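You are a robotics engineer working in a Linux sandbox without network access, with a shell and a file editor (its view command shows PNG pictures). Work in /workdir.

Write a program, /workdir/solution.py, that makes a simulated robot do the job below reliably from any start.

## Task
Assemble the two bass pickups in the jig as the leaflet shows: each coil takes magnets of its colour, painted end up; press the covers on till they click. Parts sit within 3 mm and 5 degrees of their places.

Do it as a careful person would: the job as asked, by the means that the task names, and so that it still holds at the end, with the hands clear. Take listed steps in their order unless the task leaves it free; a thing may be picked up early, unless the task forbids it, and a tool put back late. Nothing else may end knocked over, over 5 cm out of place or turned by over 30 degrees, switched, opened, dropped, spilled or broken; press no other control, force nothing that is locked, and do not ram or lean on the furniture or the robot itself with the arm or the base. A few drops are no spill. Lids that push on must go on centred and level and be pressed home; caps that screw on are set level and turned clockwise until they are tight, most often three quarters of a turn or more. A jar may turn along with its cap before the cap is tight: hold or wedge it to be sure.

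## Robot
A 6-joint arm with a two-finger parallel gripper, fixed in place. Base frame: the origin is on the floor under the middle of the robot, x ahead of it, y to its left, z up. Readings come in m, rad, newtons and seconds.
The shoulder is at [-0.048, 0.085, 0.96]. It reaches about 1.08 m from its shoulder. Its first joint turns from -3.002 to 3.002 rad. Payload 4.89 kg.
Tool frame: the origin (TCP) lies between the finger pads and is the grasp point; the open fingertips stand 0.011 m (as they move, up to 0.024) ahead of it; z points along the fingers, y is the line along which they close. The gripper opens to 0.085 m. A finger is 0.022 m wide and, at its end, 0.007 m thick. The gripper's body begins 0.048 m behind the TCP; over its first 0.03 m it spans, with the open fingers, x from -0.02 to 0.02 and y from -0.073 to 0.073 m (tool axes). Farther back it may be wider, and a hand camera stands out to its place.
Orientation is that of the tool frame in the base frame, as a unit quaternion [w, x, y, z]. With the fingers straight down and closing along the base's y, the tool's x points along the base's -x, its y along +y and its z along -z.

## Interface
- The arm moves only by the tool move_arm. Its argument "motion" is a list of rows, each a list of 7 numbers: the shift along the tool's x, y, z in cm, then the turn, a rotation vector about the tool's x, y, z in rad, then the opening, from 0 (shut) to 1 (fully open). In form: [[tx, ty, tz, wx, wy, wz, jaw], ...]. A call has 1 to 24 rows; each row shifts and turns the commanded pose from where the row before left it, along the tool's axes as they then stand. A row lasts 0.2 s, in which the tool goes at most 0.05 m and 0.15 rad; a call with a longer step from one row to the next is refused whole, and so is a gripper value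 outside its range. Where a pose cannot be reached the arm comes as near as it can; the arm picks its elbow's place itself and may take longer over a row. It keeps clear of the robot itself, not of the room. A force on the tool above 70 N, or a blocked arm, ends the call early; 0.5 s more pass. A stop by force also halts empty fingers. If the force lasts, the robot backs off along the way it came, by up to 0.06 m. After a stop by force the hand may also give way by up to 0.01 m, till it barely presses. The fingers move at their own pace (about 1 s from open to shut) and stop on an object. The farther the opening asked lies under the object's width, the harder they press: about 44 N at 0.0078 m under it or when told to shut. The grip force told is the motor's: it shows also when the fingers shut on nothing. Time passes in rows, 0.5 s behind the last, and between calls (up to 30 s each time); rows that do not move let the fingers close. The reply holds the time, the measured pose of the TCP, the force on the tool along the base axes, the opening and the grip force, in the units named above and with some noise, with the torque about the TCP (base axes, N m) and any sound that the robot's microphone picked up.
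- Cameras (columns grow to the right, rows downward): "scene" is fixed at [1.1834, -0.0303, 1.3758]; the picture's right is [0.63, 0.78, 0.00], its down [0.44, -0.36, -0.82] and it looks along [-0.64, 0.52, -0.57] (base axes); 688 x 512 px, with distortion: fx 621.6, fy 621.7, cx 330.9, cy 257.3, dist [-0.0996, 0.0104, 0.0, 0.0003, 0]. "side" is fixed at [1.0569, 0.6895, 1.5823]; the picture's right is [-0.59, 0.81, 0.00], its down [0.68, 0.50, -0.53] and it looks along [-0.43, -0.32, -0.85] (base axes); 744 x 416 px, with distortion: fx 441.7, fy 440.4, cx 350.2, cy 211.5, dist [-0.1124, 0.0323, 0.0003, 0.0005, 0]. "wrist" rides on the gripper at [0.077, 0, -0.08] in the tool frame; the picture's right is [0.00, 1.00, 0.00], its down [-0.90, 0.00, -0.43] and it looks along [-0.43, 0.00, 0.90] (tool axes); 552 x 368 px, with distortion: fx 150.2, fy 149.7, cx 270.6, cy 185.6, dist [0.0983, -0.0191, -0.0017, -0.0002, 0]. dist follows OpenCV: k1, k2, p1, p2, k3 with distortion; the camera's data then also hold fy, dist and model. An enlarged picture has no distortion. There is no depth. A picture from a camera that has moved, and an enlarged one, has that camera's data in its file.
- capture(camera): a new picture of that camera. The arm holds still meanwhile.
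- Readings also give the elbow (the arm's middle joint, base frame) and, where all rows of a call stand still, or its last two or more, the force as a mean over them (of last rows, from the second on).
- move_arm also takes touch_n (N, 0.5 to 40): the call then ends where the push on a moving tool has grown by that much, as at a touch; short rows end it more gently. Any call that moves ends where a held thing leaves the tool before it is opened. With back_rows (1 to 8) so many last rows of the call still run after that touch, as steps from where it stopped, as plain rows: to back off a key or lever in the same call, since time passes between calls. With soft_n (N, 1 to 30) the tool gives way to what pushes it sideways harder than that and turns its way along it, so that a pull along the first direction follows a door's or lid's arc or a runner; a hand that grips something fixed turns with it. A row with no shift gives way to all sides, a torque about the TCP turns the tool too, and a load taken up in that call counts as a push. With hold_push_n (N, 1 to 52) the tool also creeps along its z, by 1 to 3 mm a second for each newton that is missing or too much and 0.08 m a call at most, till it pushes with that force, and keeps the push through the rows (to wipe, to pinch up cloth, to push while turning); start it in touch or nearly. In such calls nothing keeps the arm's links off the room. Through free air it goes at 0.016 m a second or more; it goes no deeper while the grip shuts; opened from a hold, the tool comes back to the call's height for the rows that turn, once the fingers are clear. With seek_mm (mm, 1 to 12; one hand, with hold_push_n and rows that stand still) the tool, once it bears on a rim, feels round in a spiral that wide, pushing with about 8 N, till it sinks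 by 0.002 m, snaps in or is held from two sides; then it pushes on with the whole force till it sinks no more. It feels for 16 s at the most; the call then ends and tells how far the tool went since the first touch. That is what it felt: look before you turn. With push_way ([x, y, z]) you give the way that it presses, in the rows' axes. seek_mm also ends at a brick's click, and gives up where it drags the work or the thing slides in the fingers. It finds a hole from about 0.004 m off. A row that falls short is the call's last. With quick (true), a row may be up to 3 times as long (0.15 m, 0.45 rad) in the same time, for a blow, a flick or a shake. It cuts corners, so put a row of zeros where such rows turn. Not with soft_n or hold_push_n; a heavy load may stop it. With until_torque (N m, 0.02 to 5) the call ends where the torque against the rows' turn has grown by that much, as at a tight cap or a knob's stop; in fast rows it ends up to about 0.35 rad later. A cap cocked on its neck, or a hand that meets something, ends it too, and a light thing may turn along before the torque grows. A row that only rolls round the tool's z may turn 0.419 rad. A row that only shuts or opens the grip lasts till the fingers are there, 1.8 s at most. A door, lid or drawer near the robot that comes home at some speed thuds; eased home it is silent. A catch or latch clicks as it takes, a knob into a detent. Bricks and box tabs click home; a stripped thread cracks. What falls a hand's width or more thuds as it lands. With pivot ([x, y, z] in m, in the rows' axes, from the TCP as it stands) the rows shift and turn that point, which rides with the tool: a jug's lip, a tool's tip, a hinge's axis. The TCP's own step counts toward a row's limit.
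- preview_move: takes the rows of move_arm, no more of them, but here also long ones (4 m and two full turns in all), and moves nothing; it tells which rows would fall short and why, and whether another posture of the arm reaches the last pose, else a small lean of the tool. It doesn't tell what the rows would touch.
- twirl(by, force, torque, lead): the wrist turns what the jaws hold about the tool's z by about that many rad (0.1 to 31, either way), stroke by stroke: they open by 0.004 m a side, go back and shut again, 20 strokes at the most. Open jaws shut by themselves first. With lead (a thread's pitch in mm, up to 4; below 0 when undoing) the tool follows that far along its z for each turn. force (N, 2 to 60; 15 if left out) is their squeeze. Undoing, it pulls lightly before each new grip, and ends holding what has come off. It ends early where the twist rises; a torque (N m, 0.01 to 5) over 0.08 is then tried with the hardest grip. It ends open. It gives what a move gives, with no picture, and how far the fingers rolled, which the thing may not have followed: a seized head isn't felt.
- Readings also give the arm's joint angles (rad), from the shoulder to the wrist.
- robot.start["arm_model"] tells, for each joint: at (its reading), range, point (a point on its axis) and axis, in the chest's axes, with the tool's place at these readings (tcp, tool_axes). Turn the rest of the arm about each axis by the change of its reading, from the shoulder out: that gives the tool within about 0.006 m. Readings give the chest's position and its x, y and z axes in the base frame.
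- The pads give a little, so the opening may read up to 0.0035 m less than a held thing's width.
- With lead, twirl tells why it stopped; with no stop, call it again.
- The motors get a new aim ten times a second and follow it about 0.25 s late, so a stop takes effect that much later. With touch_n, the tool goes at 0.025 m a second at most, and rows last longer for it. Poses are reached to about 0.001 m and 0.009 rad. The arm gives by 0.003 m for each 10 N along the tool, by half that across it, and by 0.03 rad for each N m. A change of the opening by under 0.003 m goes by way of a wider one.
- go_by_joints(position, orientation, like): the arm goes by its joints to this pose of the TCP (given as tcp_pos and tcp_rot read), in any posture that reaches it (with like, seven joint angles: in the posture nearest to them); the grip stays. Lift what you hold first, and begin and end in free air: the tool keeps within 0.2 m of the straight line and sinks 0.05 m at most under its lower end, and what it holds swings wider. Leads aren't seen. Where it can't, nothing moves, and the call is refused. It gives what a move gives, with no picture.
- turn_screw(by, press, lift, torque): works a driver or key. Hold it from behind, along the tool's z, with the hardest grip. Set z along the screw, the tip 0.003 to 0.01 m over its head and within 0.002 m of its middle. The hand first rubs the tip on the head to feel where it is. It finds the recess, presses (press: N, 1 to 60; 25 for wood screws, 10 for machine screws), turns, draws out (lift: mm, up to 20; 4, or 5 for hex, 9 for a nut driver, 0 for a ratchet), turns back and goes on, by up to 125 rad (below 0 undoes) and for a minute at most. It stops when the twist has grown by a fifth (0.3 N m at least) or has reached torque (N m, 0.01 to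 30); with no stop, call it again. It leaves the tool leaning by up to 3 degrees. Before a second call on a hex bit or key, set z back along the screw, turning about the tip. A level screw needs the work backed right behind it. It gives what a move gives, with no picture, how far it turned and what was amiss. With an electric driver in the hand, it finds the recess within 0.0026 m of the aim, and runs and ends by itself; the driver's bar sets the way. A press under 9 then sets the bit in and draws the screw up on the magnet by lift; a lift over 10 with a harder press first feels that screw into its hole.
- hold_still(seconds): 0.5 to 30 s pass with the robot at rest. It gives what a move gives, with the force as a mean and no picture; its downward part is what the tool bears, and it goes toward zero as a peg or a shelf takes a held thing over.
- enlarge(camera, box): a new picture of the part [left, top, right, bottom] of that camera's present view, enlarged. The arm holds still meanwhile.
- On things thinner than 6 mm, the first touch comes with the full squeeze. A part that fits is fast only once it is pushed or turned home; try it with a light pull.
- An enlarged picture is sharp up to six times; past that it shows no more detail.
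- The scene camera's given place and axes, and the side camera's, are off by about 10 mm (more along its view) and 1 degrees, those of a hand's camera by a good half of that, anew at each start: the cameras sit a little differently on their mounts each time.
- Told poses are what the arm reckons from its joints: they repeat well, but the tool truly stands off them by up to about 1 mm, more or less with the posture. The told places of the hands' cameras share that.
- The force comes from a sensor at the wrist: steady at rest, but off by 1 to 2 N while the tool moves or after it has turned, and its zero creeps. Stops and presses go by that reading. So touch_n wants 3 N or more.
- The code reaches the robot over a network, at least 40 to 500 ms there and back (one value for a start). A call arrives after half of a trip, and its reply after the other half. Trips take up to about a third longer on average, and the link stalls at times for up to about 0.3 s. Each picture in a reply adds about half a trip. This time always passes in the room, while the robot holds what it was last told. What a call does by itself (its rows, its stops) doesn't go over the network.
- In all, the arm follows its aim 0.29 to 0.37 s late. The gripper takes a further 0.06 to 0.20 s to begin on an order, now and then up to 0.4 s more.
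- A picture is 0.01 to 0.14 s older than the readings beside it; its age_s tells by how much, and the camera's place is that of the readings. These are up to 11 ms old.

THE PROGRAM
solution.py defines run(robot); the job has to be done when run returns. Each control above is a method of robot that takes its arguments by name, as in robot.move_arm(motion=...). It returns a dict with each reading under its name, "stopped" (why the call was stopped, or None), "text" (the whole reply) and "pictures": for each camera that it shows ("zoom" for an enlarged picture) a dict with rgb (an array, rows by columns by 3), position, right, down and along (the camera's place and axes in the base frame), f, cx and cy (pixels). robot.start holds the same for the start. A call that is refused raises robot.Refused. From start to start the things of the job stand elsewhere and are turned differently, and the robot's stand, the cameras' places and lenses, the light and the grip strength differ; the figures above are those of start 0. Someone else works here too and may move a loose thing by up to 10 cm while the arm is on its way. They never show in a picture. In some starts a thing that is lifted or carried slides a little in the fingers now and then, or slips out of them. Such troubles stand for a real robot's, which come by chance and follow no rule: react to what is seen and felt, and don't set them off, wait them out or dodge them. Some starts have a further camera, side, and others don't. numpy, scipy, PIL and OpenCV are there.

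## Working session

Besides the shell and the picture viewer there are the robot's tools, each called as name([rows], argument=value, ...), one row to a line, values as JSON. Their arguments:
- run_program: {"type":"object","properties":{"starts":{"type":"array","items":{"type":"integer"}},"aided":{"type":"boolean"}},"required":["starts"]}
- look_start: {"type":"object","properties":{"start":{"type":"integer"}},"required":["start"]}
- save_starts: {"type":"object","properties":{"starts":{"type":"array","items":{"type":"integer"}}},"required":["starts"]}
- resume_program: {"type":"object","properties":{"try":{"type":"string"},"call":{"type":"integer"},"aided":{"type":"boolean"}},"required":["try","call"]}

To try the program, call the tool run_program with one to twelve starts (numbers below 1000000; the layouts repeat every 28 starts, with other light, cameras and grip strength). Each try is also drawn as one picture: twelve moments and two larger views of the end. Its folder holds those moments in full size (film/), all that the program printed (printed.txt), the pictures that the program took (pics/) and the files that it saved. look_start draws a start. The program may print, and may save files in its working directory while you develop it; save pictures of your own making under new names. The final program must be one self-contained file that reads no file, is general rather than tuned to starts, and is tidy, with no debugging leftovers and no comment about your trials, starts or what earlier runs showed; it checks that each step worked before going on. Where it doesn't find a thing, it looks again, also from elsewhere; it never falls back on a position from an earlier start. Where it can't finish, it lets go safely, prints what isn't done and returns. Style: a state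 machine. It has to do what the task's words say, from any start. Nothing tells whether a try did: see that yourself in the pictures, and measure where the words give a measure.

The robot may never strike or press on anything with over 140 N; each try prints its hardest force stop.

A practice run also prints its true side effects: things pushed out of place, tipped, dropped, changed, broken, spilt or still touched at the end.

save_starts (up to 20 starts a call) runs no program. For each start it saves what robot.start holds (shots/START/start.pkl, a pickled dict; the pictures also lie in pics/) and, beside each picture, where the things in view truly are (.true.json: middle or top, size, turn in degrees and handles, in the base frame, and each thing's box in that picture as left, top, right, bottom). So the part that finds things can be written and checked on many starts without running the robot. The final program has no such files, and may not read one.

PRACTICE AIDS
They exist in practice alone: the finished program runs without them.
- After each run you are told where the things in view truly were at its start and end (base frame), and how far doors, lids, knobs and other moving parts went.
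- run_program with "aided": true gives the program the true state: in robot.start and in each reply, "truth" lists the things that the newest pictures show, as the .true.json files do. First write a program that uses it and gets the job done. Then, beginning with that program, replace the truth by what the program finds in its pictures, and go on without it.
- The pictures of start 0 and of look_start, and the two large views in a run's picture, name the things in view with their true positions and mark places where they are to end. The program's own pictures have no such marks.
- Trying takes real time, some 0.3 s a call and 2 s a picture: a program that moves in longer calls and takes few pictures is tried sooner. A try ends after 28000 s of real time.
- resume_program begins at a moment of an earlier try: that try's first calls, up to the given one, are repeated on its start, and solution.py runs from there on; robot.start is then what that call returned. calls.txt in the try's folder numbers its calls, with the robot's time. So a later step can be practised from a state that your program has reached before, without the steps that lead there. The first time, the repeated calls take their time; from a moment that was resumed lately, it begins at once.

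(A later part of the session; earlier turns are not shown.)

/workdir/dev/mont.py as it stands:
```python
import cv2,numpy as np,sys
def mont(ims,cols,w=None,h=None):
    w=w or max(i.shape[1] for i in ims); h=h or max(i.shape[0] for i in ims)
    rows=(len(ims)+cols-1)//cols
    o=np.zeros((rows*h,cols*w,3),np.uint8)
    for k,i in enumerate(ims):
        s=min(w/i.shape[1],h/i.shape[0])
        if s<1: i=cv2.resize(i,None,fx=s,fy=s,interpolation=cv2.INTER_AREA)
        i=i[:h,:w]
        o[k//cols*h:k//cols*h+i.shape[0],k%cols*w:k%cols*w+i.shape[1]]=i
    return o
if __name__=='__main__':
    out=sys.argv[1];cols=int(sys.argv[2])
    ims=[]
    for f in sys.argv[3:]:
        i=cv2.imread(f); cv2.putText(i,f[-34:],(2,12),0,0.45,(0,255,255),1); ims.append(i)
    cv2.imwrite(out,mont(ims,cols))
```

View /workdir/dev/m1.png

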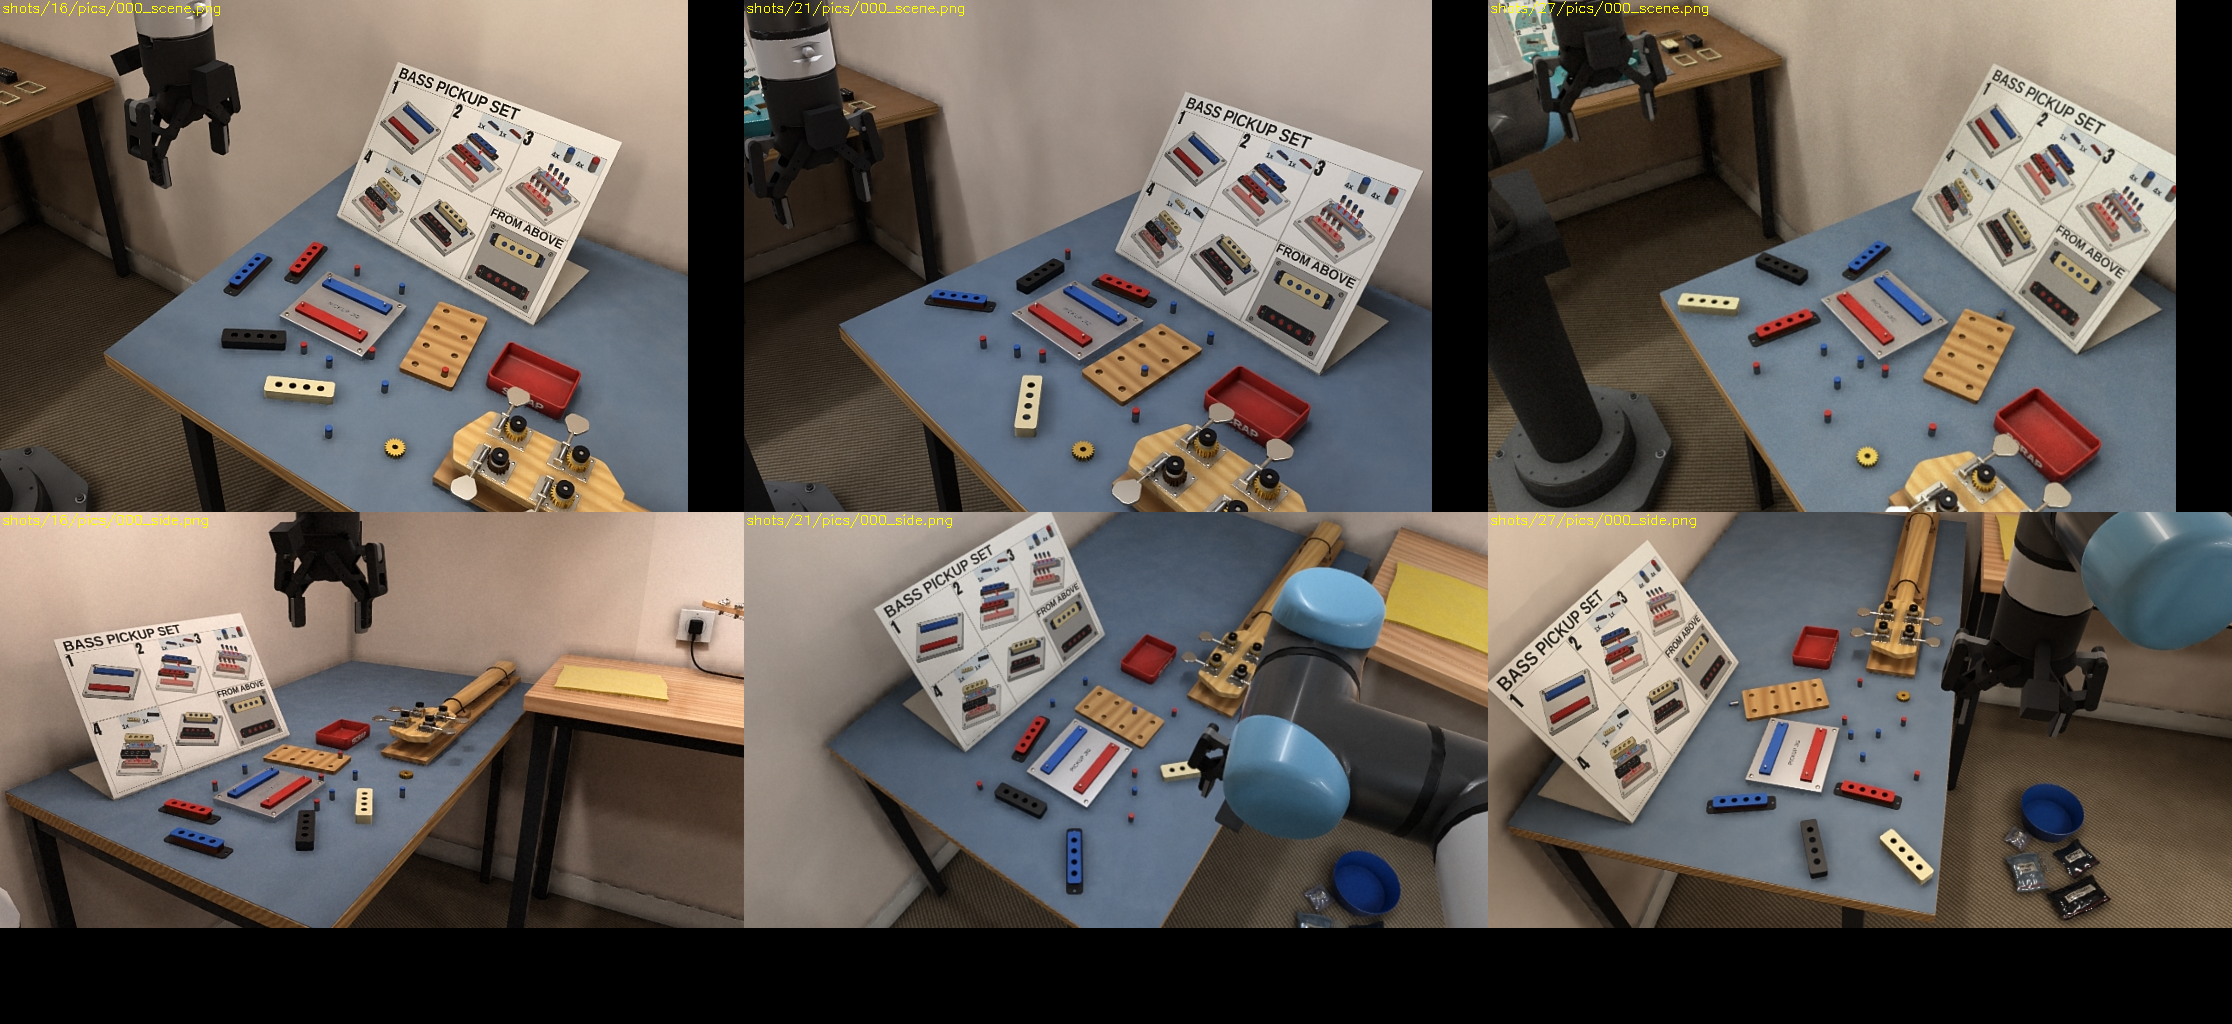

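```bash
cd /workdir; cat > dev/base0.py <<'E'
import numpy as np, cv2, pickle, time
from scipy.spatial.transform import Rotation as Rot
def q2R(q): return Rot.from_quat([q[1],q[2],q[3],q[0]]).as_matrix()
DOWN=np.array([[-1.,0,0],[0,1,0],[0,0,-1]])
def down(yaw,pitch=0,roll=0): return Rot.from_euler('z',yaw).as_matrix()@DOWN@Rot.from_euler('y',pitch).as_matrix()@Rot.from_euler('x',roll).as_matrix()
class Arm:
    def __init__(s,robot):
        s.r=robot; s.last=robot.start; s.p=np.array(s.last['tcp_pos']); s.R=q2R(s.last['tcp_rot']); s.jaw=1.0; s.log=[]
    def rows(s,p,R,jaw,step=0.045,turn=0.14):
        rv=Rot.from_matrix(s.R.T@R).as_rotvec()
        n=max(1,int(np.ceil(max(np.linalg.norm(p-s.p)/step,np.linalg.norm(rv)/turn))))
        out=[];d=(p-s.p)/n
        for k in range(n):
            Rk=s.R@Rot.from_rotvec(rv*k/n).as_matrix()
            out.append([*(Rk.T@d*100),*(rv/n),jaw])
        return [[float(v) for v in r] for r in out]
    def go(s,p,R=None,jaw=None,step=0.045,still=0,**kw):
        p=np.array(p,float);R=s.R if R is None else R; jaw=s.jaw if jaw is None else jaw
        rows=s.rows(p,R,jaw,step)+[[0,0,0,0,0,0,jaw]]*still
        for k in range(0,len(rows),24):
            s.last=s.r.move_arm(motion=rows[k:k+24],**kw)
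            if s.last['stopped']: break
        s.p,s.R,s.jaw=p,R,jaw
        l=s.last
        print('go',np.round(p,4),'err',np.round((np.array(l['tcp_pos'])-p)*1000,1),np.round(Rot.from_matrix(R.T@q2R(l['tcp_rot'])).as_rotvec(),4),'F',l['force'],l['wrist_torque'],'w',l['gripper_width'],l['grip_force'],l['stopped'],l.get('sound'),list(l['pictures']),l['clock'])
        if l['stopped']: s.p=np.array(l['tcp_pos']); print(l['text'])
        return l
    def cap(s,cam='wrist',tag=''):
        r=s.r.capture(camera=cam); s.log.append((tag,r)); return r['pictures'][cam]
    def zoom(s,box,cam='wrist',tag=''):
        r=s.r.enlarge(camera=cam,box=[int(b) for b in box]); s.log.append((tag,r)); return r['pictures']['zoom']
    def save(s): pickle.dump(s.log,open('log.pkl','wb'))
def proj(pic,P):
    d=np.atleast_2d(P)-pic['position']; x=d@pic['right']/(d@pic['along']); y=d@pic['down']/(d@pic['along'])
    k=pic.get('dist',np.zeros(5)); r2=x*x+y*y; g=1+k[0]*r2+k[1]*r2*r2
    return np.c_[pic['cx']+pic['f']*x*g,pic['cy']+pic.get('fy',pic['f'])*y*g]
E
cat dev/base0.py > solution.py; cat >> solution.py <<'E'
def run(robot):
    a=Arm(robot)
    z=a.zoom([370,70,660,330],'scene'); print({k:v for k,v in z.items() if k!='rgb'},z['rgb'].shape); print(a.log[-1][1]['text'])
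    z=a.zoom([380,150,520,260],'scene'); print({k:v for k,v in z.items() if k!='rgb'},z['rgb'].shape)
    z=a.zoom([470,100,630,230],'scene')
    l=a.go([0.66,0.5,0.95],down(0)); print(l['text'],list(l))
    p=a.cap(); print({k:v for k,v in p.items() if k!='rgb'})
    z=a.zoom([0,0,552,368]); print({k:v for k,v in z.items() if k!='rgb'},z['rgb'].shape)
    z=a.zoom([130,20,410,230]); print({k:v for k,v in z.items() if k!='rgb'},z['rgb'].shape)
    for P,yaw in (([0.665,0.51,0.75],0),([0.671,0.325,0.748],np.radians(67)),([0.523,0.3,0.748],np.radians(96)),([0.58,0.339,0.75],np.radians(90))):
        P=np.array(P)
        a.go(P+[0,0,0.06],down(yaw))
        p=a.cap(); c=proj(p,P)[0]
        z=a.zoom([c[0]-75,c[1]-55,c[0]+75,c[1]+55]); print({k:v for k,v in z.items() if k!='rgb'},z['rgb'].shape)
    z=a.zoom([c[0]-20,c[1]-20,c[0]+20,c[1]+20]); print({k:v for k,v in z.items() if k!='rgb'},z['rgb'].shape)
    a.save()
E
```

```text
(no output)
```

run_program(starts=[0], aided=true)

```text
start 0: the program ran to its end; ended at 14 s after 20 calls; force stops 0; side effects: none; picture: runs/004_start0/film.png
truly, at the start (base frame, m): red pickup coil middle [0.671, 0.325, 0.748], turned 157.0 degrees; red pole magnet middle [0.747, 0.618, 0.75], turned 152.0 degrees; red pole magnet middle [0.879, 0.451, 0.75], turned -27.0 degrees; red pole magnet middle [0.58, 0.339, 0.75], turned 134.0 degrees; red pole magnet middle [0.6, 0.625, 0.75], turned 160.0 degrees; blue pickup coil middle [0.519, 0.614, 0.748], turned 177.0 degrees; blue pole magnet middle [0.634, 0.427, 0.75], turned -19.0 degrees; blue pole magnet middle [0.562, 0.529, 0.75], turned 76.0 degrees; blue pole magnet middle [0.737, 0.659, 0.75], turned -38.0 degrees; blue pole magnet middle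 [0.757, 0.333, 0.75], turned 64.0 degrees; black pickup cover middle [0.49, 0.405, 0.748], turned -180.0 degrees; cream pickup cover middle [0.523, 0.3, 0.748], turned 6.0 degrees
truly, at the end (base frame, m): red pickup coil middle [0.671, 0.325, 0.748], turned 157.0 degrees; red pole magnet middle [0.747, 0.618, 0.75], turned 152.0 degrees; red pole magnet middle [0.879, 0.451, 0.75], turned -27.0 degrees; red pole magnet middle [0.58, 0.339, 0.75], turned 134.0 degrees; red pole magnet middle [0.6, 0.625, 0.75], turned 160.0 degrees; blue pickup coil middle [0.519, 0.614, 0.748], turned 177.0 degrees; blue pole magnet middle [0.634, 0.427, 0.75], turned -19.0 degrees; blue pole magnet middle [0.562, 0.529, 0.75], turned 76.0 degrees; blue pole magnet middle [0.737, 0.659, 0.75], turned -38.0 degrees; blue pole magnet middle [0.757, 0.333, 0.75], turned 64.0 degrees; black pickup cover middle [0.49, 0.405, 0.748], turned -180.0 degrees; cream pickup cover middle [0.523, 0.3, 0.748], turned 6.0 degrees; spare gear wheel middle [0.855, 0.335, 0.744], turned 180.0 degrees; magnet rack middle [0.81, 0.505, 0.744], turned 0.0 degrees; nylon thrust washer middle [0.979, 0.343, 0.812], turned 180.0 degrees; stripped gear wheel middle [0.979, 0.343, 0.805], turned 180.0 degrees
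, -9.021e-01]), 'f': 150.2, 'cx': 270.6, 'cy': 185.6, 'fy': 149.7, 'dist': array([ 0.0983, -0.0191, -0.0017, -0.0002,  0.    ]), 'model': 'radial', 'age_s': 0.056}
{'position': array([0.584 , 0.4993, 1.0284]), 'right': array([-1.1e-03,  1.0e+00,  4.0e-04]), 'down': array([9.017e-01, 9.000e-04, 4.323e-01]), 'along': array([ 4.323e-01,  8.000e-04, -9.017e-01]), 'f': 159.1, 'cx': 265.2, 'cy': 184.7, 'age_s': 0.026} (372, 552, 3)
{'position': array([0.5839, 0.4994, 1.0284]), 'right': array([-1.2e-03,  1.0e+00,  5.0e-04]), 'down': array([9.016e-01, 9.000e-04, 4.325e-01]), 'along': array([ 4.325e-01,  9.000e-04, -9.016e-01]), 'f': 283.6, 'cx': 276.8, 'cy': 288.6, 'age_s': 0.053} (372, 552, 3)
go [0.665 0.51  0.81 ] err [-0.9 -0.3 -0.3] [0.002 0.    0.   ] F [-0.2, 0.3, 0.6] [-0.03, -0.04, 0.01] w 0.085 0.1 None None [] 6.0
{'position': array([0.5885, 0.5098, 0.8891]), 'right': array([-1.1e-03,  1.0e+00,  5.0e-04]), 'down': array([9.018e-01, 7.000e-04, 4.322e-01]), 'along': array([ 0.4322,  0.001 , -0.9018]), 'f': 513.3, 'cx': 277.7, 'cy': 157.9, 'age_s': 0.055} (372, 552, 3)
go [0.671 0.325 0.808] err [ 0.3 -0.5 -0.1] [-0.0039  0.0022  0.    ] F [0.9, -1.6, -0.5] [0.23, 0.26, -0.1] w 0.085 0.1 None None [] 9.2
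{'position': array([0.6421, 0.254 , 0.887 ]), 'right': array([-0.9215,  0.3884,  0.001 ]), 'down': array([0.3514, 0.8326, 0.4281]), 'along': array([ 0.1654,  0.3949, -0.9037]), 'f': 513.3, 'cx': 274.5, 'cy': 157.9, 'age_s': 0.035} (372, 552, 3)
go [0.523 0.3   0.808] err [-0.2 -0.2 -0.2] [ 0.0042  0.0016 -0.    ] F [0.6, -1.9, -0.5] [0.29, 0.26, -0.14] w 0.085 0.0 None None [] 11.4
{'position': array([0.5316, 0.2236, 0.8875]), 'right': array([-0.9945, -0.1042, -0.0016]), 'down': array([-0.0948,  0.8984,  0.4288]), 'along': array([-0.0433,  0.4267, -0.9034]), 'f': 513.3, 'cx': 274.5, 'cy': 157.9, 'age_s': 0.027} (372, 552, 3)
go [0.58  0.339 0.81 ] err [-0.5 -0.4 -0.9] [ 0.      0.0028 -0.    ] F [0.5, -1.4, -0.3] [0.22, 0.21, -0.14] w 0.085 0.0 None None [] 13.2
{'position': array([0.5803, 0.2615, 0.8888]), 'right': array([-1.0e+00, -2.0e-04, -4.1e-03]), 'down': array([-0.0021,  0.9019,  0.4318]), 'along': array([ 0.0037,  0.4318, -0.9019]), 'f': 513.3, 'cx': 274.5, 'cy': 157.9, 'age_s': 0.032} (372, 552, 3)
{'position': array([0.5803, 0.2616, 0.8889]), 'right': array([-1.0e+00, -3.0e-04, -4.3e-03]), 'down': array([-0.0022,  0.9019,  0.4319]), 'along': array([ 0.0038,  0.4319, -0.9019]), 'f': 1394.8, 'cx': 271.9, 'cy': 108.1, 'age_s': 0.032} (372, 552, 3)
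```

```bash
cd /workdir; ls -R runs/004_start0; head -c 6000 runs/004_start0/printed.txt; cat runs/004_start0/calls.txt | cut -c1-200; cd runs/004_start0; python ../../dev/mont.py ../../dev/m1.png 3 $(ls pics/*zoom.png | sed 4d)
```

```text
runs/004_start0:
calls.txt
film
film.png
log.pkl
pics
printed.txt
solution.py

runs/004_start0/film:
00_0s.png
01_0s.png
02_6s.png
03_6s.png
04_6s.png
05_6s.png
06_11s.png
07_11s.png
08_11s.png
09_11s.png
10_14s.png
11_14s.png

runs/004_start0/pics:
000_scene.json
000_scene.png
000_side.json
000_side.png
000_wrist.json
000_wrist.png
001_zoom.json
001_zoom.png
002_zoom.json
002_zoom.png
003_zoom.json
003_zoom.png
005_wrist.json
005_wrist.png
006_zoom.json
006_zoom.png
007_zoom.json
007_zoom.png
010_wrist.json
010_wrist.png
011_zoom.json
011_zoom.png
013_wrist.json
013_wrist.png
014_zoom.json
014_zoom.png
017_wrist.json
017_wrist.png
018_zoom.json
018_zoom.png
020_wrist.json
020_wrist.png
021_zoom.json
021_zoom.png
022_zoom.json
022_zoom.png
{'position': array([ 1.1834, -0.0303,  1.3758]), 'right': array([0.6315, 0.7753, 0.    ]), 'down': array([ 0.4399, -0.3583, -0.8234]), 'along': array([-0.6385,  0.52  , -0.5674]), 'f': 1175.1, 'cx': -16.3, 'cy': 367.9, 'age_s': 0.091} (510, 688, 3)
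1.89 times; it has an f, cx and cy of its own
{'position': array([ 1.1834, -0.0303,  1.3758]), 'right': array([0.6315, 0.7753, 0.    ]), 'down': array([ 0.4399, -0.3583, -0.8234]), 'along': array([-0.6385,  0.52  , -0.5674]), 'f': 2844.8, 'cx': -206.7, 'cy': 497.0, 'age_s': 0.058} (510, 688, 3)
go [0.66 0.5  0.95] err [ 0.  -0.4 -0.9] [0.    0.002 0.   ] F [-0.2, -0.4, 0.6] [0.03, -0.04, 0.01] w 0.085 0.0 None None [] 3.5
clock: 3.5
tcp_pos: [0.66, 0.4996, 0.9491]
tcp_rot: [-0.001, 0.0, 1.0, 0.0]
force: [-0.2, -0.4, 0.6]
wrist_torque: [0.03, -0.04, 0.01]
gripper_width: 0.085
grip_force: 0.0
joint angles: [0.522, 0.738, 0.0, 1.045, 1.782, 1.571, 0.522]
elbow: [0.3051, 0.1489, 1.2741]
joints allow a turn about the tool's z of: [2.443, -3.491]
chest position: [0.0002, 0.0001, 0.9601]
chest axes: [[1.0, -0.0001, -0.0001], [0.0001, 1.0, 0.0], [0.0001, 0.0, 1.0]] ['stopped', 'text', 'clock', 'tcp_pos', 'tcp_rot', 'force', 'wrist_torque', 'gripper_width', 'grip_force', 'joint angles', 'elbow', "joints allow a turn about the tool's z of", 'chest position', 'chest axes', 'truth', 'pictures']
{'position': array([0.5841, 0.4992, 1.0281]), 'right': array([-8.e-04,  1.e+00,  3.e-04]), 'down': array([9.021e-01, 6.000e-04, 4.314e-01]), 'along': array([ 4.314e-01,  5.000e-04, -9.021e-01]), 'f': 150.2, 'cx': 270.6, 'cy': 185.6, 'fy': 149.7, 'dist': array([ 0.0983, -0.0191, -0.0017, -0.0002,  0.    ]), 'model': 'radial', 'age_s': 0.056}
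{'position': array([0.584 , 0.4993, 1.0284]), 'right': array([-1.1e-03,  1.0e+00,  4.0e-04]), 'down': array([9.017e-01, 9.000e-04, 4.323e-01]), 'along': array([ 4.323e-01,  8.000e-04, -9.017e-01]), 'f': 159.1, 'cx': 265.2, 'cy': 184.7, 'age_s': 0.026} (372, 552, 3)
{'position': array([0.5839, 0.4994, 1.0284]), 'right': array([-1.2e-03,  1.0e+00,  5.0e-04]), 'down': array([9.016e-01, 9.000e-04, 4.325e-01]), 'along': array([ 4.325e-01,  9.000e-04, -9.016e-01]), 'f': 283.6, 'cx': 276.8, 'cy': 288.6, 'age_s': 0.053} (372, 552, 3)
go [0.665 0.51  0.81 ] err [-0.9 -0.3 -0.3] [0.002 0.    0.   ] F [-0.2, 0.3, 0.6] [-0.03, -0.04, 0.01] w 0.085 0.1 None None [] 6.0
{'position': array([0.5885, 0.5098, 0.8891]), 'right': array([-1.1e-03,  1.0e+00,  5.0e-04]), 'down': array([9.018e-01, 7.000e-04, 4.322e-01]), 'along': array([ 0.4322,  0.001 , -0.9018]), 'f': 513.3, 'cx': 277.7, 'cy': 157.9, 'age_s': 0.055} (372, 552, 3)
go [0.671 0.325 0.808] err [ 0.3 -0.5 -0.1] [-0.0039  0.0022  0.    ] F [0.9, -1.6, -0.5] [0.23, 0.26, -0.1] w 0.085 0.1 None None [] 9.2
{'position': array([0.6421, 0.254 , 0.887 ]), 'right': array([-0.9215,  0.3884,  0.001 ]), 'down': array([0.3514, 0.8326, 0.4281]), 'along': array([ 0.1654,  0.3949, -0.9037]), 'f': 513.3, 'cx': 274.5, 'cy': 157.9, 'age_s': 0.035} (372, 552, 3)
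go [0.523 0.3   0.808] err [-0.2 -0.2 -0.2] [ 0.0042  0.0016 -0.    ] F [0.6, -1.9, -0.5] [0.29, 0.26, -0.14] w 0.085 0.0 None None [] 11.4
{'position': array([0.5316, 0.2236, 0.8875]), 'right': array([-0.9945, -0.1042, -0.0016]), 'down': array([-0.0948,  0.8984,  0.4288]), 'along': array([-0.0433,  0.4267, -0.9034]), 'f': 513.3, 'cx': 274.5, 'cy': 157.9, 'age_s': 0.027} (372, 552, 3)
go [0.58  0.339 0.81 ] err [-0.5 -0.4 -0.9] [ 0.      0.0028 -0.    ] F [0.5, -1.4, -0.3] [0.22, 0.21, -0.14] w 0.085 0.0 None None [] 13.2
{'position': array([0.5803, 0.2615, 0.8888]), 'right': array([-1.0e+00, -2.0e-04, -4.1e-03]), 'down': array([-0.0021,  0.9019,  0.4318]), 'along': array([ 0.0037,  0.4318, -0.9019]), 'f': 513.3, 'cx': 274.5, 'cy': 157.9, 'age_s': 0.032} (372, 552, 3)
{'position': array([0.5803, 0.2616, 0.8889]), 'right': array([-1.0e+00, -3.0e-04, -4.3e-03]), 'down': array([-0.0022,  0.9019,  0.4319]), 'along': array([ 0.0038,  0.4319, -0.9019]), 'f': 1394.8, 'cx': 271.9, 'cy': 108.1, 'age_s': 0.032} (372, 552, 3)
1 0.1 s enlarge
2 0.4 s enlarge
3 0.7 s enlarge
4 3.5 s move_arm
5 3.7 s capture
6 4.0 s enlarge
7 4.2 s enlarge
8 6.0 s move_arm
9 6.2 s capture
10 6.4 s enlarge
11 9.2 s move_arm
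12 9.3 s capture
13 9.6 s enlarge
14 11.4 s move_arm
15 11.5 s capture
16 11.8 s enlarge
17 13.2 s move_arm
18 13.3 s capture
19 13.6 s enlarge
20 13.9 s enlarge
```

View /workdir/dev/m1.png

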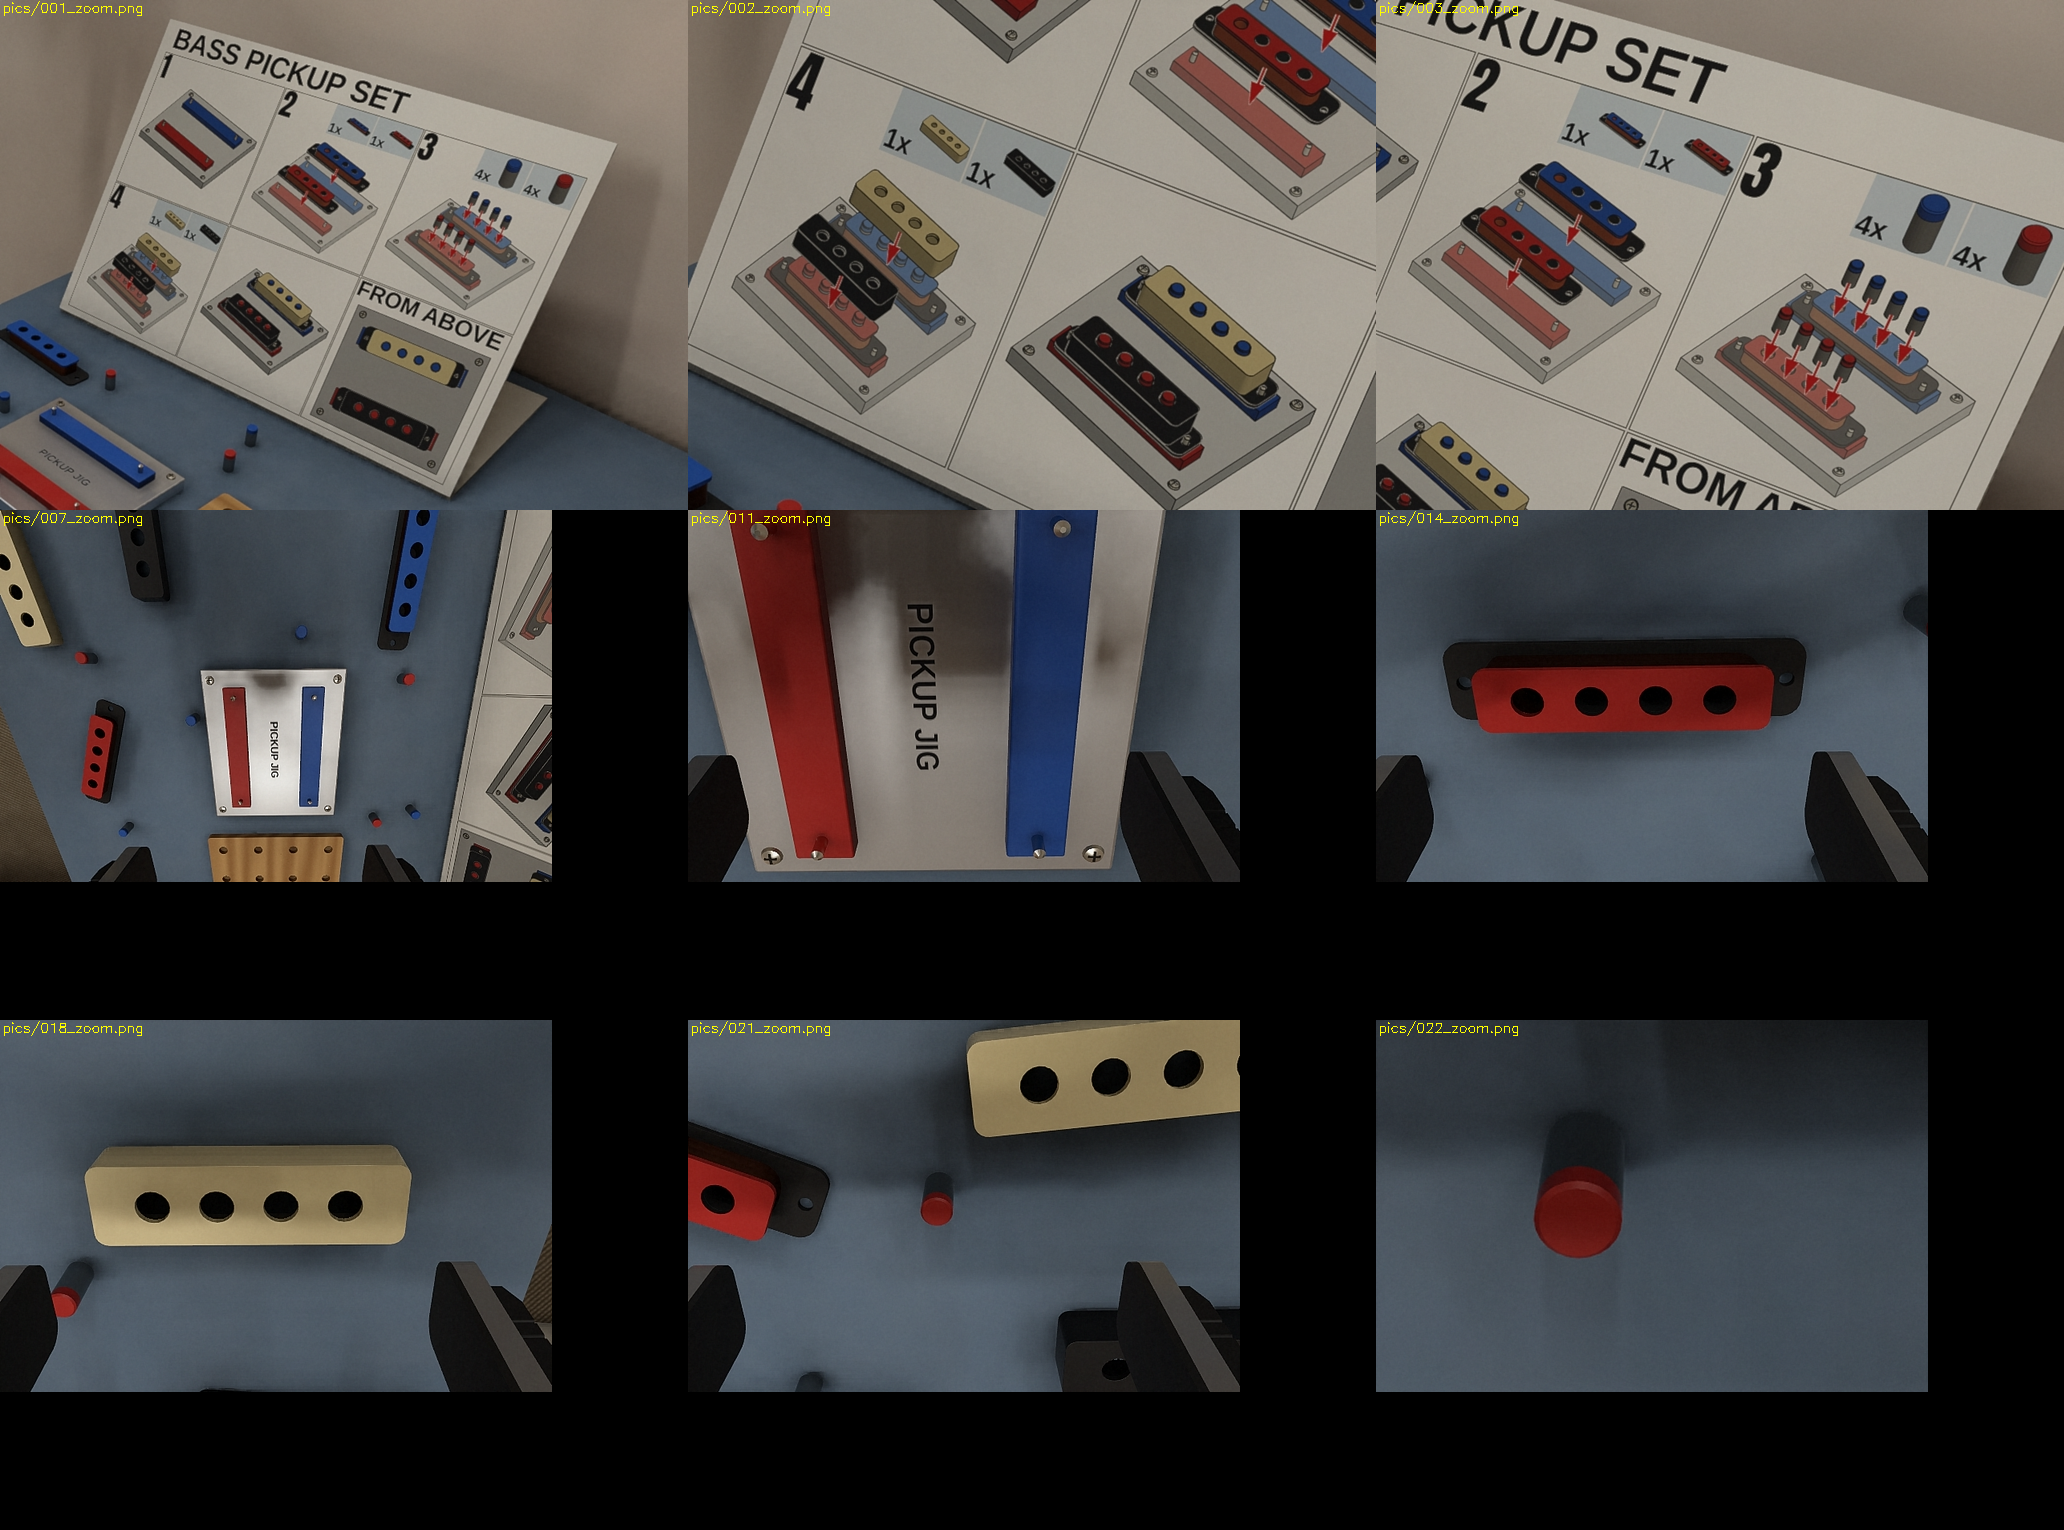

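```bash
cd /workdir; cat >> dev/base0.py <<'E'
def campose(a):
    p=dict(a.r.start['pictures']['wrist'])
    p['position']=a.p+a.R@[0.0763,0,-0.0792]; p['right']=a.R@[0,1,0]; p['down']=a.R@[-0.902,0,-0.4315]; p['along']=a.R@[-0.4315,0,0.902]
    return p
def shot(a,P,rad,tag):
    pts=np.array(P)+rad*np.array([[np.cos(t),np.sin(t),0] for t in np.arange(0,6.28,0.5)])
    c=proj(campose(a),pts); lo=np.maximum(c.min(0),0); hi=np.minimum(c.max(0),[552,368])
    return a.zoom([*lo,*hi],tag=tag)
E
cat dev/base0.py > solution.py; cat >> solution.py <<'E'
def run(robot):
    a=Arm(robot)
    a.go([0.66,0.5,0.95],down(0))
    for tag,P,rad,h in (('jig',[0.665,0.505,0.755],0.085,0.09),('coil',[0.671,0.325,0.75],0.06,0.05),('cover',[0.523,0.3,0.75],0.055,0.05),('mag',[0.58,0.339,0.75],0.025,0.035)):
        for yaw,pitch in ((-70,0),(0,0),(0,-25),(90,-25),(90,0),(160,0)):
            R=down(np.radians(yaw),np.radians(pitch))
            a.go(np.array(P)+[0,0,h]-down(np.radians(yaw))@[0.03 if pitch==0 else -0.02,0,0],R,still=2)
            shot(a,P,rad,tag)
    a.go([0.56,0.45,0.80],down(0.5))
    for k in range(3): print(robot.hold_still(seconds=0.5)['tcp_pos'])
    for d in ([0.0003,0,0],[0.0003,0,0],[-0.0003,0,0],[-0.0003,0,0],[-0.0003,0,0],[0,0.0003,0],[0,0.0003,0],[0,-0.0003,0],[0,-0.0003,0],[0,0,-0.005],[0,0,-0.005],[0,0,0.005]):
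        a.go(a.p+d)
    for jaw in (1,0.5,0.3,0.2,0.11,0):
        a.go([0.56,0.45,0.775],jaw=jaw,still=2)
        shot(a,a.p+[0,0,-0.015],0.02+jaw*0.04,'fing')
        l=a.go([0.56,0.45,0.745],step=0.0015,touch_n=4)
        l=robot.hold_still(seconds=0.5);print(l['tcp_pos'],l['force'])
        a.go([0.56,0.45,0.775])
    a.save()
E
```

```text
(no output)
```

run_program(starts=[0], aided=true)

```text
start 0: the program ran to its end; ended at 131 s after 95 calls; force stops 0; side effects: none; picture: runs/005_start0/film.png
truly, at the start (base frame, m): red pickup coil middle [0.671, 0.325, 0.748], turned 157.0 degrees; red pole magnet middle [0.747, 0.618, 0.75], turned 152.0 degrees; red pole magnet middle [0.879, 0.451, 0.75], turned -27.0 degrees; red pole magnet middle [0.58, 0.339, 0.75], turned 134.0 degrees; red pole magnet middle [0.6, 0.625, 0.75], turned 160.0 degrees; blue pickup coil middle [0.519, 0.614, 0.748], turned 177.0 degrees; blue pole magnet middle [0.634, 0.427, 0.75], turned -19.0 degrees; blue pole magnet middle [0.562, 0.529, 0.75], turned 76.0 degrees; blue pole magnet middle [0.737, 0.659, 0.75], turned -38.0 degrees; blue pole magnet middle [0.757, 0.333, 0.75], turned 64.0 degrees; black pickup cover middle [0.49, 0.405, 0.748], turned -180.0 degrees; cream pickup cover middle [0.523, 0.3, 0.748], turned 6.0 degrees
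truly, at the end (base frame, m): red pickup coil middle [0.671, 0.325, 0.748], turned 157.0 degrees; red pole magnet middle [0.747, 0.618, 0.75], turned 152.0 degrees; red pole magnet middle [0.879, 0.451, 0.75], turned -27.0 degrees; red pole magnet middle [0.58, 0.339, 0.75], turned 134.0 degrees; red pole magnet middle [0.6, 0.625, 0.75], turned 160.0 degrees; blue pickup coil middle [0.519, 0.614, 0.748], turned 177.0 degrees; blue pole magnet middle [0.634, 0.427, 0.75], turned -19.0 degrees; blue pole magnet middle [0.562, 0.529, 0.75], turned 76.0 degrees; blue pole magnet middle [0.737, 0.659, 0.75], turned -38.0 degrees; blue pole magnet middle [0.757, 0.333, 0.75], turned 64.0 degrees; black pickup cover middle [0.49, 0.405, 0.748], turned -180.0 degrees; cream pickup cover middle [0.523, 0.3, 0.748], turned 6.0 degrees; magnet rack middle [0.81, 0.505, 0.744], turned 0.0 degrees; leaflet middle [0.672, 0.797, 0.873], turned 6.0 degrees; spare gear wheel middle [0.855, 0.335, 0.744], turned 180.0 degrees; scrap tray middle [0.96, 0.535, 0.754], turned 0.0 degrees
, 0.5313, 0.7857] [-0.2, 0.2, -0.2]
go [0.56  0.45  0.775] err [24.9 82.5 40.3] [ 0.0406  0.0231 -0.7553] F [-0.1, 0.2, -0.1] [-0.02, -0.02, -0.02] w 0.085 0.0 None None [] 83.6
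go [0.56  0.45  0.775] err [24.8 82.4 40.8] [ 0.0386  0.0226 -0.7553] F [0.2, 0.2, -0.5] [-0.01, 0.02, -0.02] w 0.0425 0.1 None None [] 85.7
go [0.56  0.45  0.745] err [25.5 80.9 41.8] [ 0.0386  0.0226 -0.7553] F [-0.6, 0.1, 0.5] [-0.01, -0.08, 0.03] w 0.0425 0.1 None None [] 91.0
[0.5854, 0.5309, 0.7868] [0.1, 0.1, 0.3]
go [0.56  0.45  0.775] err [24.9 82.2 41.2] [ 0.0406  0.0231 -0.7553] F [-0.3, 0.2, -0.5] [-0.04, -0.04, 0.01] w 0.0425 0.0 None None [] 93.2
go [0.56  0.45  0.775] err [25.  82.2 41.4] [ 0.0386  0.0226 -0.7553] F [-0.2, 0.3, -0.8] [-0.05, -0.02, 0.0] w 0.0254 0.1 None None [] 95.1
go [0.56  0.45  0.745] err [25.4 81.4 42.3] [ 0.0386  0.0226 -0.7553] F [-0.1, -0.9, 1.1] [0.14, -0.02, 0.04] w 0.0254 0.1 None None [] 100.4
[0.5854, 0.5314, 0.7873] [-0.1, -1.0, 0.6]
go [0.56  0.45  0.775] err [24.7 82.5 41.7] [ 0.0406  0.0231 -0.7553] F [0.1, -0.5, -0.2] [0.07, 0.02, 0.01] w 0.0257 0.1 None None [] 102.6
go [0.56  0.45  0.775] err [24.8 82.5 41.9] [ 0.0406  0.0231 -0.7553] F [0.1, -0.4, 0.2] [0.05, 0.02, 0.01] w 0.0175 0.1 None None [] 104.3
go [0.56  0.45  0.745] err [25.5 81.4 42.8] [ 0.0406  0.0231 -0.7553] F [-0.7, 0.0, -0.2] [-0.01, -0.1, 0.03] w 0.0175 0.0 None None [] 109.6
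[0.5856, 0.5314, 0.7877] [-0.5, -0.3, 0.4]
go [0.56  0.45  0.775] err [24.4 82.1 42.4] [ 0.0392  0.0206 -0.7553] F [-0.7, -0.2, 0.3] [0.03, -0.1, -0.01] w 0.0175 0.0 None None [] 111.8
go [0.56  0.45  0.775] err [24.4 82.2 42.5] [ 0.0406  0.0231 -0.7553] F [0.1, -0.1, -0.4] [0.01, 0.02, -0.02] w 0.009 0.0 None None [] 113.7
go [0.56  0.45  0.745] err [25.  81.7 44. ] [ 0.0406  0.0231 -0.7553] F [-0.3, -0.5, 0.5] [0.07, -0.05, 0.02] w 0.009 0.0 None None [] 119.0
[0.585, 0.5317, 0.789] [-0.4, -0.3, 0.3]
go [0.56  0.45  0.775] err [24.4 82.3 43.7] [ 0.0392  0.0206 -0.7553] F [-0.1, 0.2, -0.1] [-0.04, -0.02, 0.0] w 0.009 0.1 None None [] 121.3
go [0.56  0.45  0.775] err [24.4 82.4 44. ] [ 0.0406  0.0231 -0.7553] F [-0.4, 0.2, -0.1] [-0.03, -0.06, 0.0] w 0.0 35.5 None None [] 122.9
go [0.56  0.45  0.745] err [25.7 80.9 44.2] [ 0.0406  0.0231 -0.7553] F [-0.7, 0.0, 0.5] [0.0, -0.08, 0.02] w 0.0 35.4 None None [] 128.3
[0.5856, 0.5308, 0.7891] [0.2, -0.2, 0.4]
go [0.56  0.45  0.775] err [24.3 82.4 43.8] [ 0.0392  0.0206 -0.7553] F [0.1, -0.5, 0.2] [0.07, 0.02, -0.02] w 0.0 35.5 None None [] 130.5
```

```bash
cd /workdir; head -44 runs/005_start0/printed.txt | sed 's/F \[.*w 0.085//' | cut -c1-150
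```

```text
go [0.66 0.5  0.95] err [ 0.  -0.3 -0.5] [0.    0.002 0.   ]  0.0 None None [] 2.6
go [0.6753 0.4768 0.845 ] err [-0.3 -0.4 -1.4] [ 0.0033 -0.0023  0.0009]  0.1 None None [] 5.6
go [0.695 0.505 0.845] err [-0.8 -0.2 -1.1] [ 0.004 -0.002  0.006]  0.1 None None [] 8.9
go [0.645 0.505 0.845] err [ 0.  -0.6 -0.6] [ 0.0011  0.0007 -0.0043]  0.0 None None [] 11.2
go [0.665 0.485 0.845] err [-0.8 -0.3 -0.6] [-0.     -0.0001 -0.    ]  0.0 None None [] 15.2
go [0.665 0.535 0.845] err [-0.5 -0.2 -1. ] [-0.0014 -0.0042  0.0028]  0.1 None None [] 17.5
go [0.6368 0.5153 0.845 ] err [-0.1  0.  -1.2] [ 0.002  -0.0003 -0.0013]  0.0 None None [] 20.8
go [0.6813 0.2968 0.8   ] err [-29.8 147.7  30.1] [-5.0000e-04  3.1000e-03  1.5376e+00]  0.0 None None [] 23.1
go [0.701 0.325 0.8  ] err [-50.3 120.3  30. ] [-0.0028  0.0028  2.7593]  0.1 None None [] 24.6
go [0.651 0.325 0.8  ] err [ 45.8 140.5  30.1] [ 1.1675 -0.0214  2.5157]  0.0 None None [] 27.1
go [0.671 0.305 0.8  ] err [ 25.8 160.5  29.9] [-0.8281  0.0156 -1.7531]  0.0 None None [] 28.4
go [0.671 0.355 0.8  ] err [-21.2  92.3  29.7] [-0.0116  0.015  -1.9389]  0.0 None None [] 30.7
go [0.6428 0.3353 0.8   ] err [  7.  112.1  29.7] [-0.0154  0.0069 -0.7395]  0.0 None None [] 32.0
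go [0.5333 0.2718 0.8   ] err [116.5 175.6  29.7] [-0.0138 -0.0119  1.5293]  0.0 None None [] 33.3
go [0.553 0.3   0.8  ] err [ 96.4 148.7  29.6] [-0.0056 -0.0224  2.751 ]  0.0 None None [] 34.7
go [0.503 0.3   0.8  ] err [192.3 167.2  29.7] [ 1.1548 -0.0402  2.5064]  0.0 None None [] 38.0
go [0.523 0.28  0.8  ] err [172.1 188.9  29.8] [-0.8399  0.0313 -1.7625]  0.0 None None [] 40.2
go [0.523 0.33  0.8  ] err [126.  119.4  29.8] [-0.0233  0.03   -1.9528]  0.1 None None [] 42.5
go [0.4948 0.3103 0.8   ] err [154.1 140.3  29.7] [-0.0316  0.0097 -0.7497]  0.0 None None [] 43.8
go [0.5903 0.3108 0.785 ] err [ 58.6 139.8  44.8] [-0.0239 -0.0264  1.519 ]  0.2 None None [] 45.1
go [0.61  0.339 0.785] err [ 38.7 113.1  44.9] [-0.0056 -0.0447  2.7406]  0.0 None None [] 46.4
go [0.56  0.339 0.785] err [134.4 133.   44.9] [ 1.1482 -0.0549  2.4907]  0.0 None None [] 48.7
go [0.58  0.319 0.785] err [114.4 153.1  44.9] [-0.8554  0.0399 -1.7737]  0.1 None None [] 50.1
go [0.58  0.369 0.785] err [67.8 84.  44.8] [-0.0267  0.0401 -1.9692]  0.1 None None [] 52.4
go [0.5518 0.3493 0.785 ] err [ 96.8 104.5  44.8] [-0.0389  0.0152 -0.7579]  0.0 None None [] 53.8
go [0.56 0.45 0.8 ] err [24.3 83.1 40.6] [ 0.0386  0.0225 -0.7525]  0.0 None None [] 58.3
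[0.5846, 0.533, 0.8406]
[0.5845, 0.533, 0.8406]
[0.5846, 0.533, 0.8406]
go [0.5603 0.45   0.8   ] err [24.3 82.9 40.6] [ 0.0386  0.0226 -0.7553]  0.1 None None [] 62.9
go [0.5606 0.45   0.8   ] err [24.5 83.7 40.3] [ 0.0386  0.0226 -0.7553]  0.1 None None [] 63.9
go [0.5603 0.45   0.8   ] err [24.9 83.7 40.3] [ 0.0386  0.0226 -0.7553]  0.0 None None [] 65.0
go [0.56 0.45 0.8 ] err [24.7 82.9 40.7] [ 0.0386  0.0226 -0.7553]  0.2 None None [] 66.0
go [0.5597 0.45   0.8   ] err [25.  83.  40.7] [ 0.0386  0.0226 -0.7553]  0.0 None None [] 67.1
go [0.5597 0.4503 0.8   ] err [24.9 82.7 40.7] [ 0.0386  0.0226 -0.7553]  0.1 None None [] 68.2
go [0.5597 0.4506 0.8   ] err [24.  83.1 40.4] [ 0.0386  0.0226 -0.7553]  0.0 None None [] 69.3
go [0.5597 0.4503 0.8   ] err [24.1 83.4 40.4] [ 0.0386  0.0226 -0.7553]  0.1 None None [] 70.3
go [0.5597 0.45   0.8   ] err [24.8 82.9 40.5] [ 0.0386  0.0226 -0.7553]  0.1 None None [] 71.4
go [0.5597 0.45   0.795 ] err [25.  83.  40.2] [ 0.0386  0.0226 -0.7553]  0.1 None None [] 72.5
go [0.5597 0.45   0.79  ] err [24.7 82.6 40. ] [ 0.0386  0.0226 -0.7553]  0.0 None None [] 73.5
go [0.5597 0.45   0.795 ] err [24.6 82.7 40.4] [ 0.0386  0.0226 -0.7553]  0.0 None None [] 74.6
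go [0.56  0.45  0.775] err [25.  81.9 40.4] [ 0.0386  0.0226 -0.7553]  0.2 None None [] 76.0
go [0.56  0.45  0.745] err [25.5 81.3 40.8] [ 0.0386  0.0226 -0.7553]  0.0 None None [] 81.4
[0.5854, 0.5313, 0.7857] [-0.2, 0.2, -0.2]
```

```bash
cd /workdir; python - <<'E'
s=open('dev/base0.py').read()
i=s.index("    def rows("); j=s.index("    def go(")
s=s[:i]+'''    def rows(s,p,R,jaw,step=0.045,turn=0.14):
        def split(R):
            y=R[:,1]; yaw=np.arctan2(-y[0],y[1]); yaw=(yaw+2.3)%(2*np.pi)-2.3
            return yaw,Rot.from_matrix(down(yaw).T@R).as_rotvec()
        y0,t0=split(s.R);y1,t1=split(R)
        n=max(1,int(np.ceil(max(np.linalg.norm(p-s.p)/step,np.hypot(y1-y0,np.linalg.norm(t1-t0))/turn))))
        Rs=[down(y0+(y1-y0)*k/n)@Rot.from_rotvec(t0+(t1-t0)*k/n).as_matrix() for k in range(n+1)]
        d=(p-s.p)/n
        out=[[*(Rs[k].T@d*100),*Rot.from_matrix(Rs[k].T@Rs[k+1]).as_rotvec(),jaw] for k in range(n)]
        return [[float(v) for v in r] for r in out]
'''+s[j:]
s=s.replace("print('go',np.round(p,4),'err'","print('go',np.round(p,4),'e'").replace(",l['wrist_torque']","").replace("list(l['pictures']),","")
open('dev/base0.py','w').write(s)
E
cat dev/base0.py > solution.py; cat >> solution.py <<'E'
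def run(robot):
    a=Arm(robot)
    a.go([0.66,0.5,0.95],down(0))
    for tag,P,rad,h in (('jig',[0.665,0.505,0.755],0.085,0.09),('coil',[0.671,0.325,0.75],0.06,0.05),('cover',[0.523,0.3,0.75],0.055,0.05),('mag',[0.58,0.339,0.75],0.025,0.04)):
        for yaw,pitch in ((-70,0),(0,0),(0,-25),(90,-25),(90,0),(160,0)):
            R=down(np.radians(yaw),np.radians(pitch))
            a.go(np.array(P)+[0,0,h]-down(np.radians(yaw))@[0.03 if pitch==0 else -0.02,0,0],R,still=2)
            shot(a,P,rad,tag)
    a.go([0.56,0.44,0.80],down(1.5))
    for k in range(3): print(robot.hold_still(seconds=0.5)['tcp_pos'])
    for d in ([0,0,0],[0,0,0],[0,0,0],[0.0003,0,0],[0.0003,0,0],[0.0003,0,0],[0.0003,0,0],[-0.0003,0,0],[-0.0003,0,0],[-0.0003,0,0],[-0.0003,0,0],[0,0.0003,0],[0,0.0003,0],[0,0.0003,0],[0,-0.0003,0],[0,-0.0003,0],[0,-0.0003,0],[0,0,-0.005],[0,0,-0.005],[0,0,-0.001],[0,0,-0.001],[0,0,-0.001],[0,0,0.005]):
        a.go(a.p+d); print('   ',np.round((robot.hold_still(seconds=0.5)['tcp_pos']-a.p)*1000,1))
    for jaw in (0.7,0.5,0.3,0.11,0):
        a.go([0.56,0.44,0.775],jaw=jaw,still=2)
        shot(a,a.p+[0,0,-0.015],0.02+jaw*0.04,'fing')
        l=a.go([0.56,0.44,0.745],step=0.0015,touch_n=4)
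        l=robot.hold_still(seconds=0.5);print(l['tcp_pos'],l['force'])
        a.go([0.56,0.44,0.775])
    a.save()
    print('\n'*1500)
E
```

```text
(no output)
```

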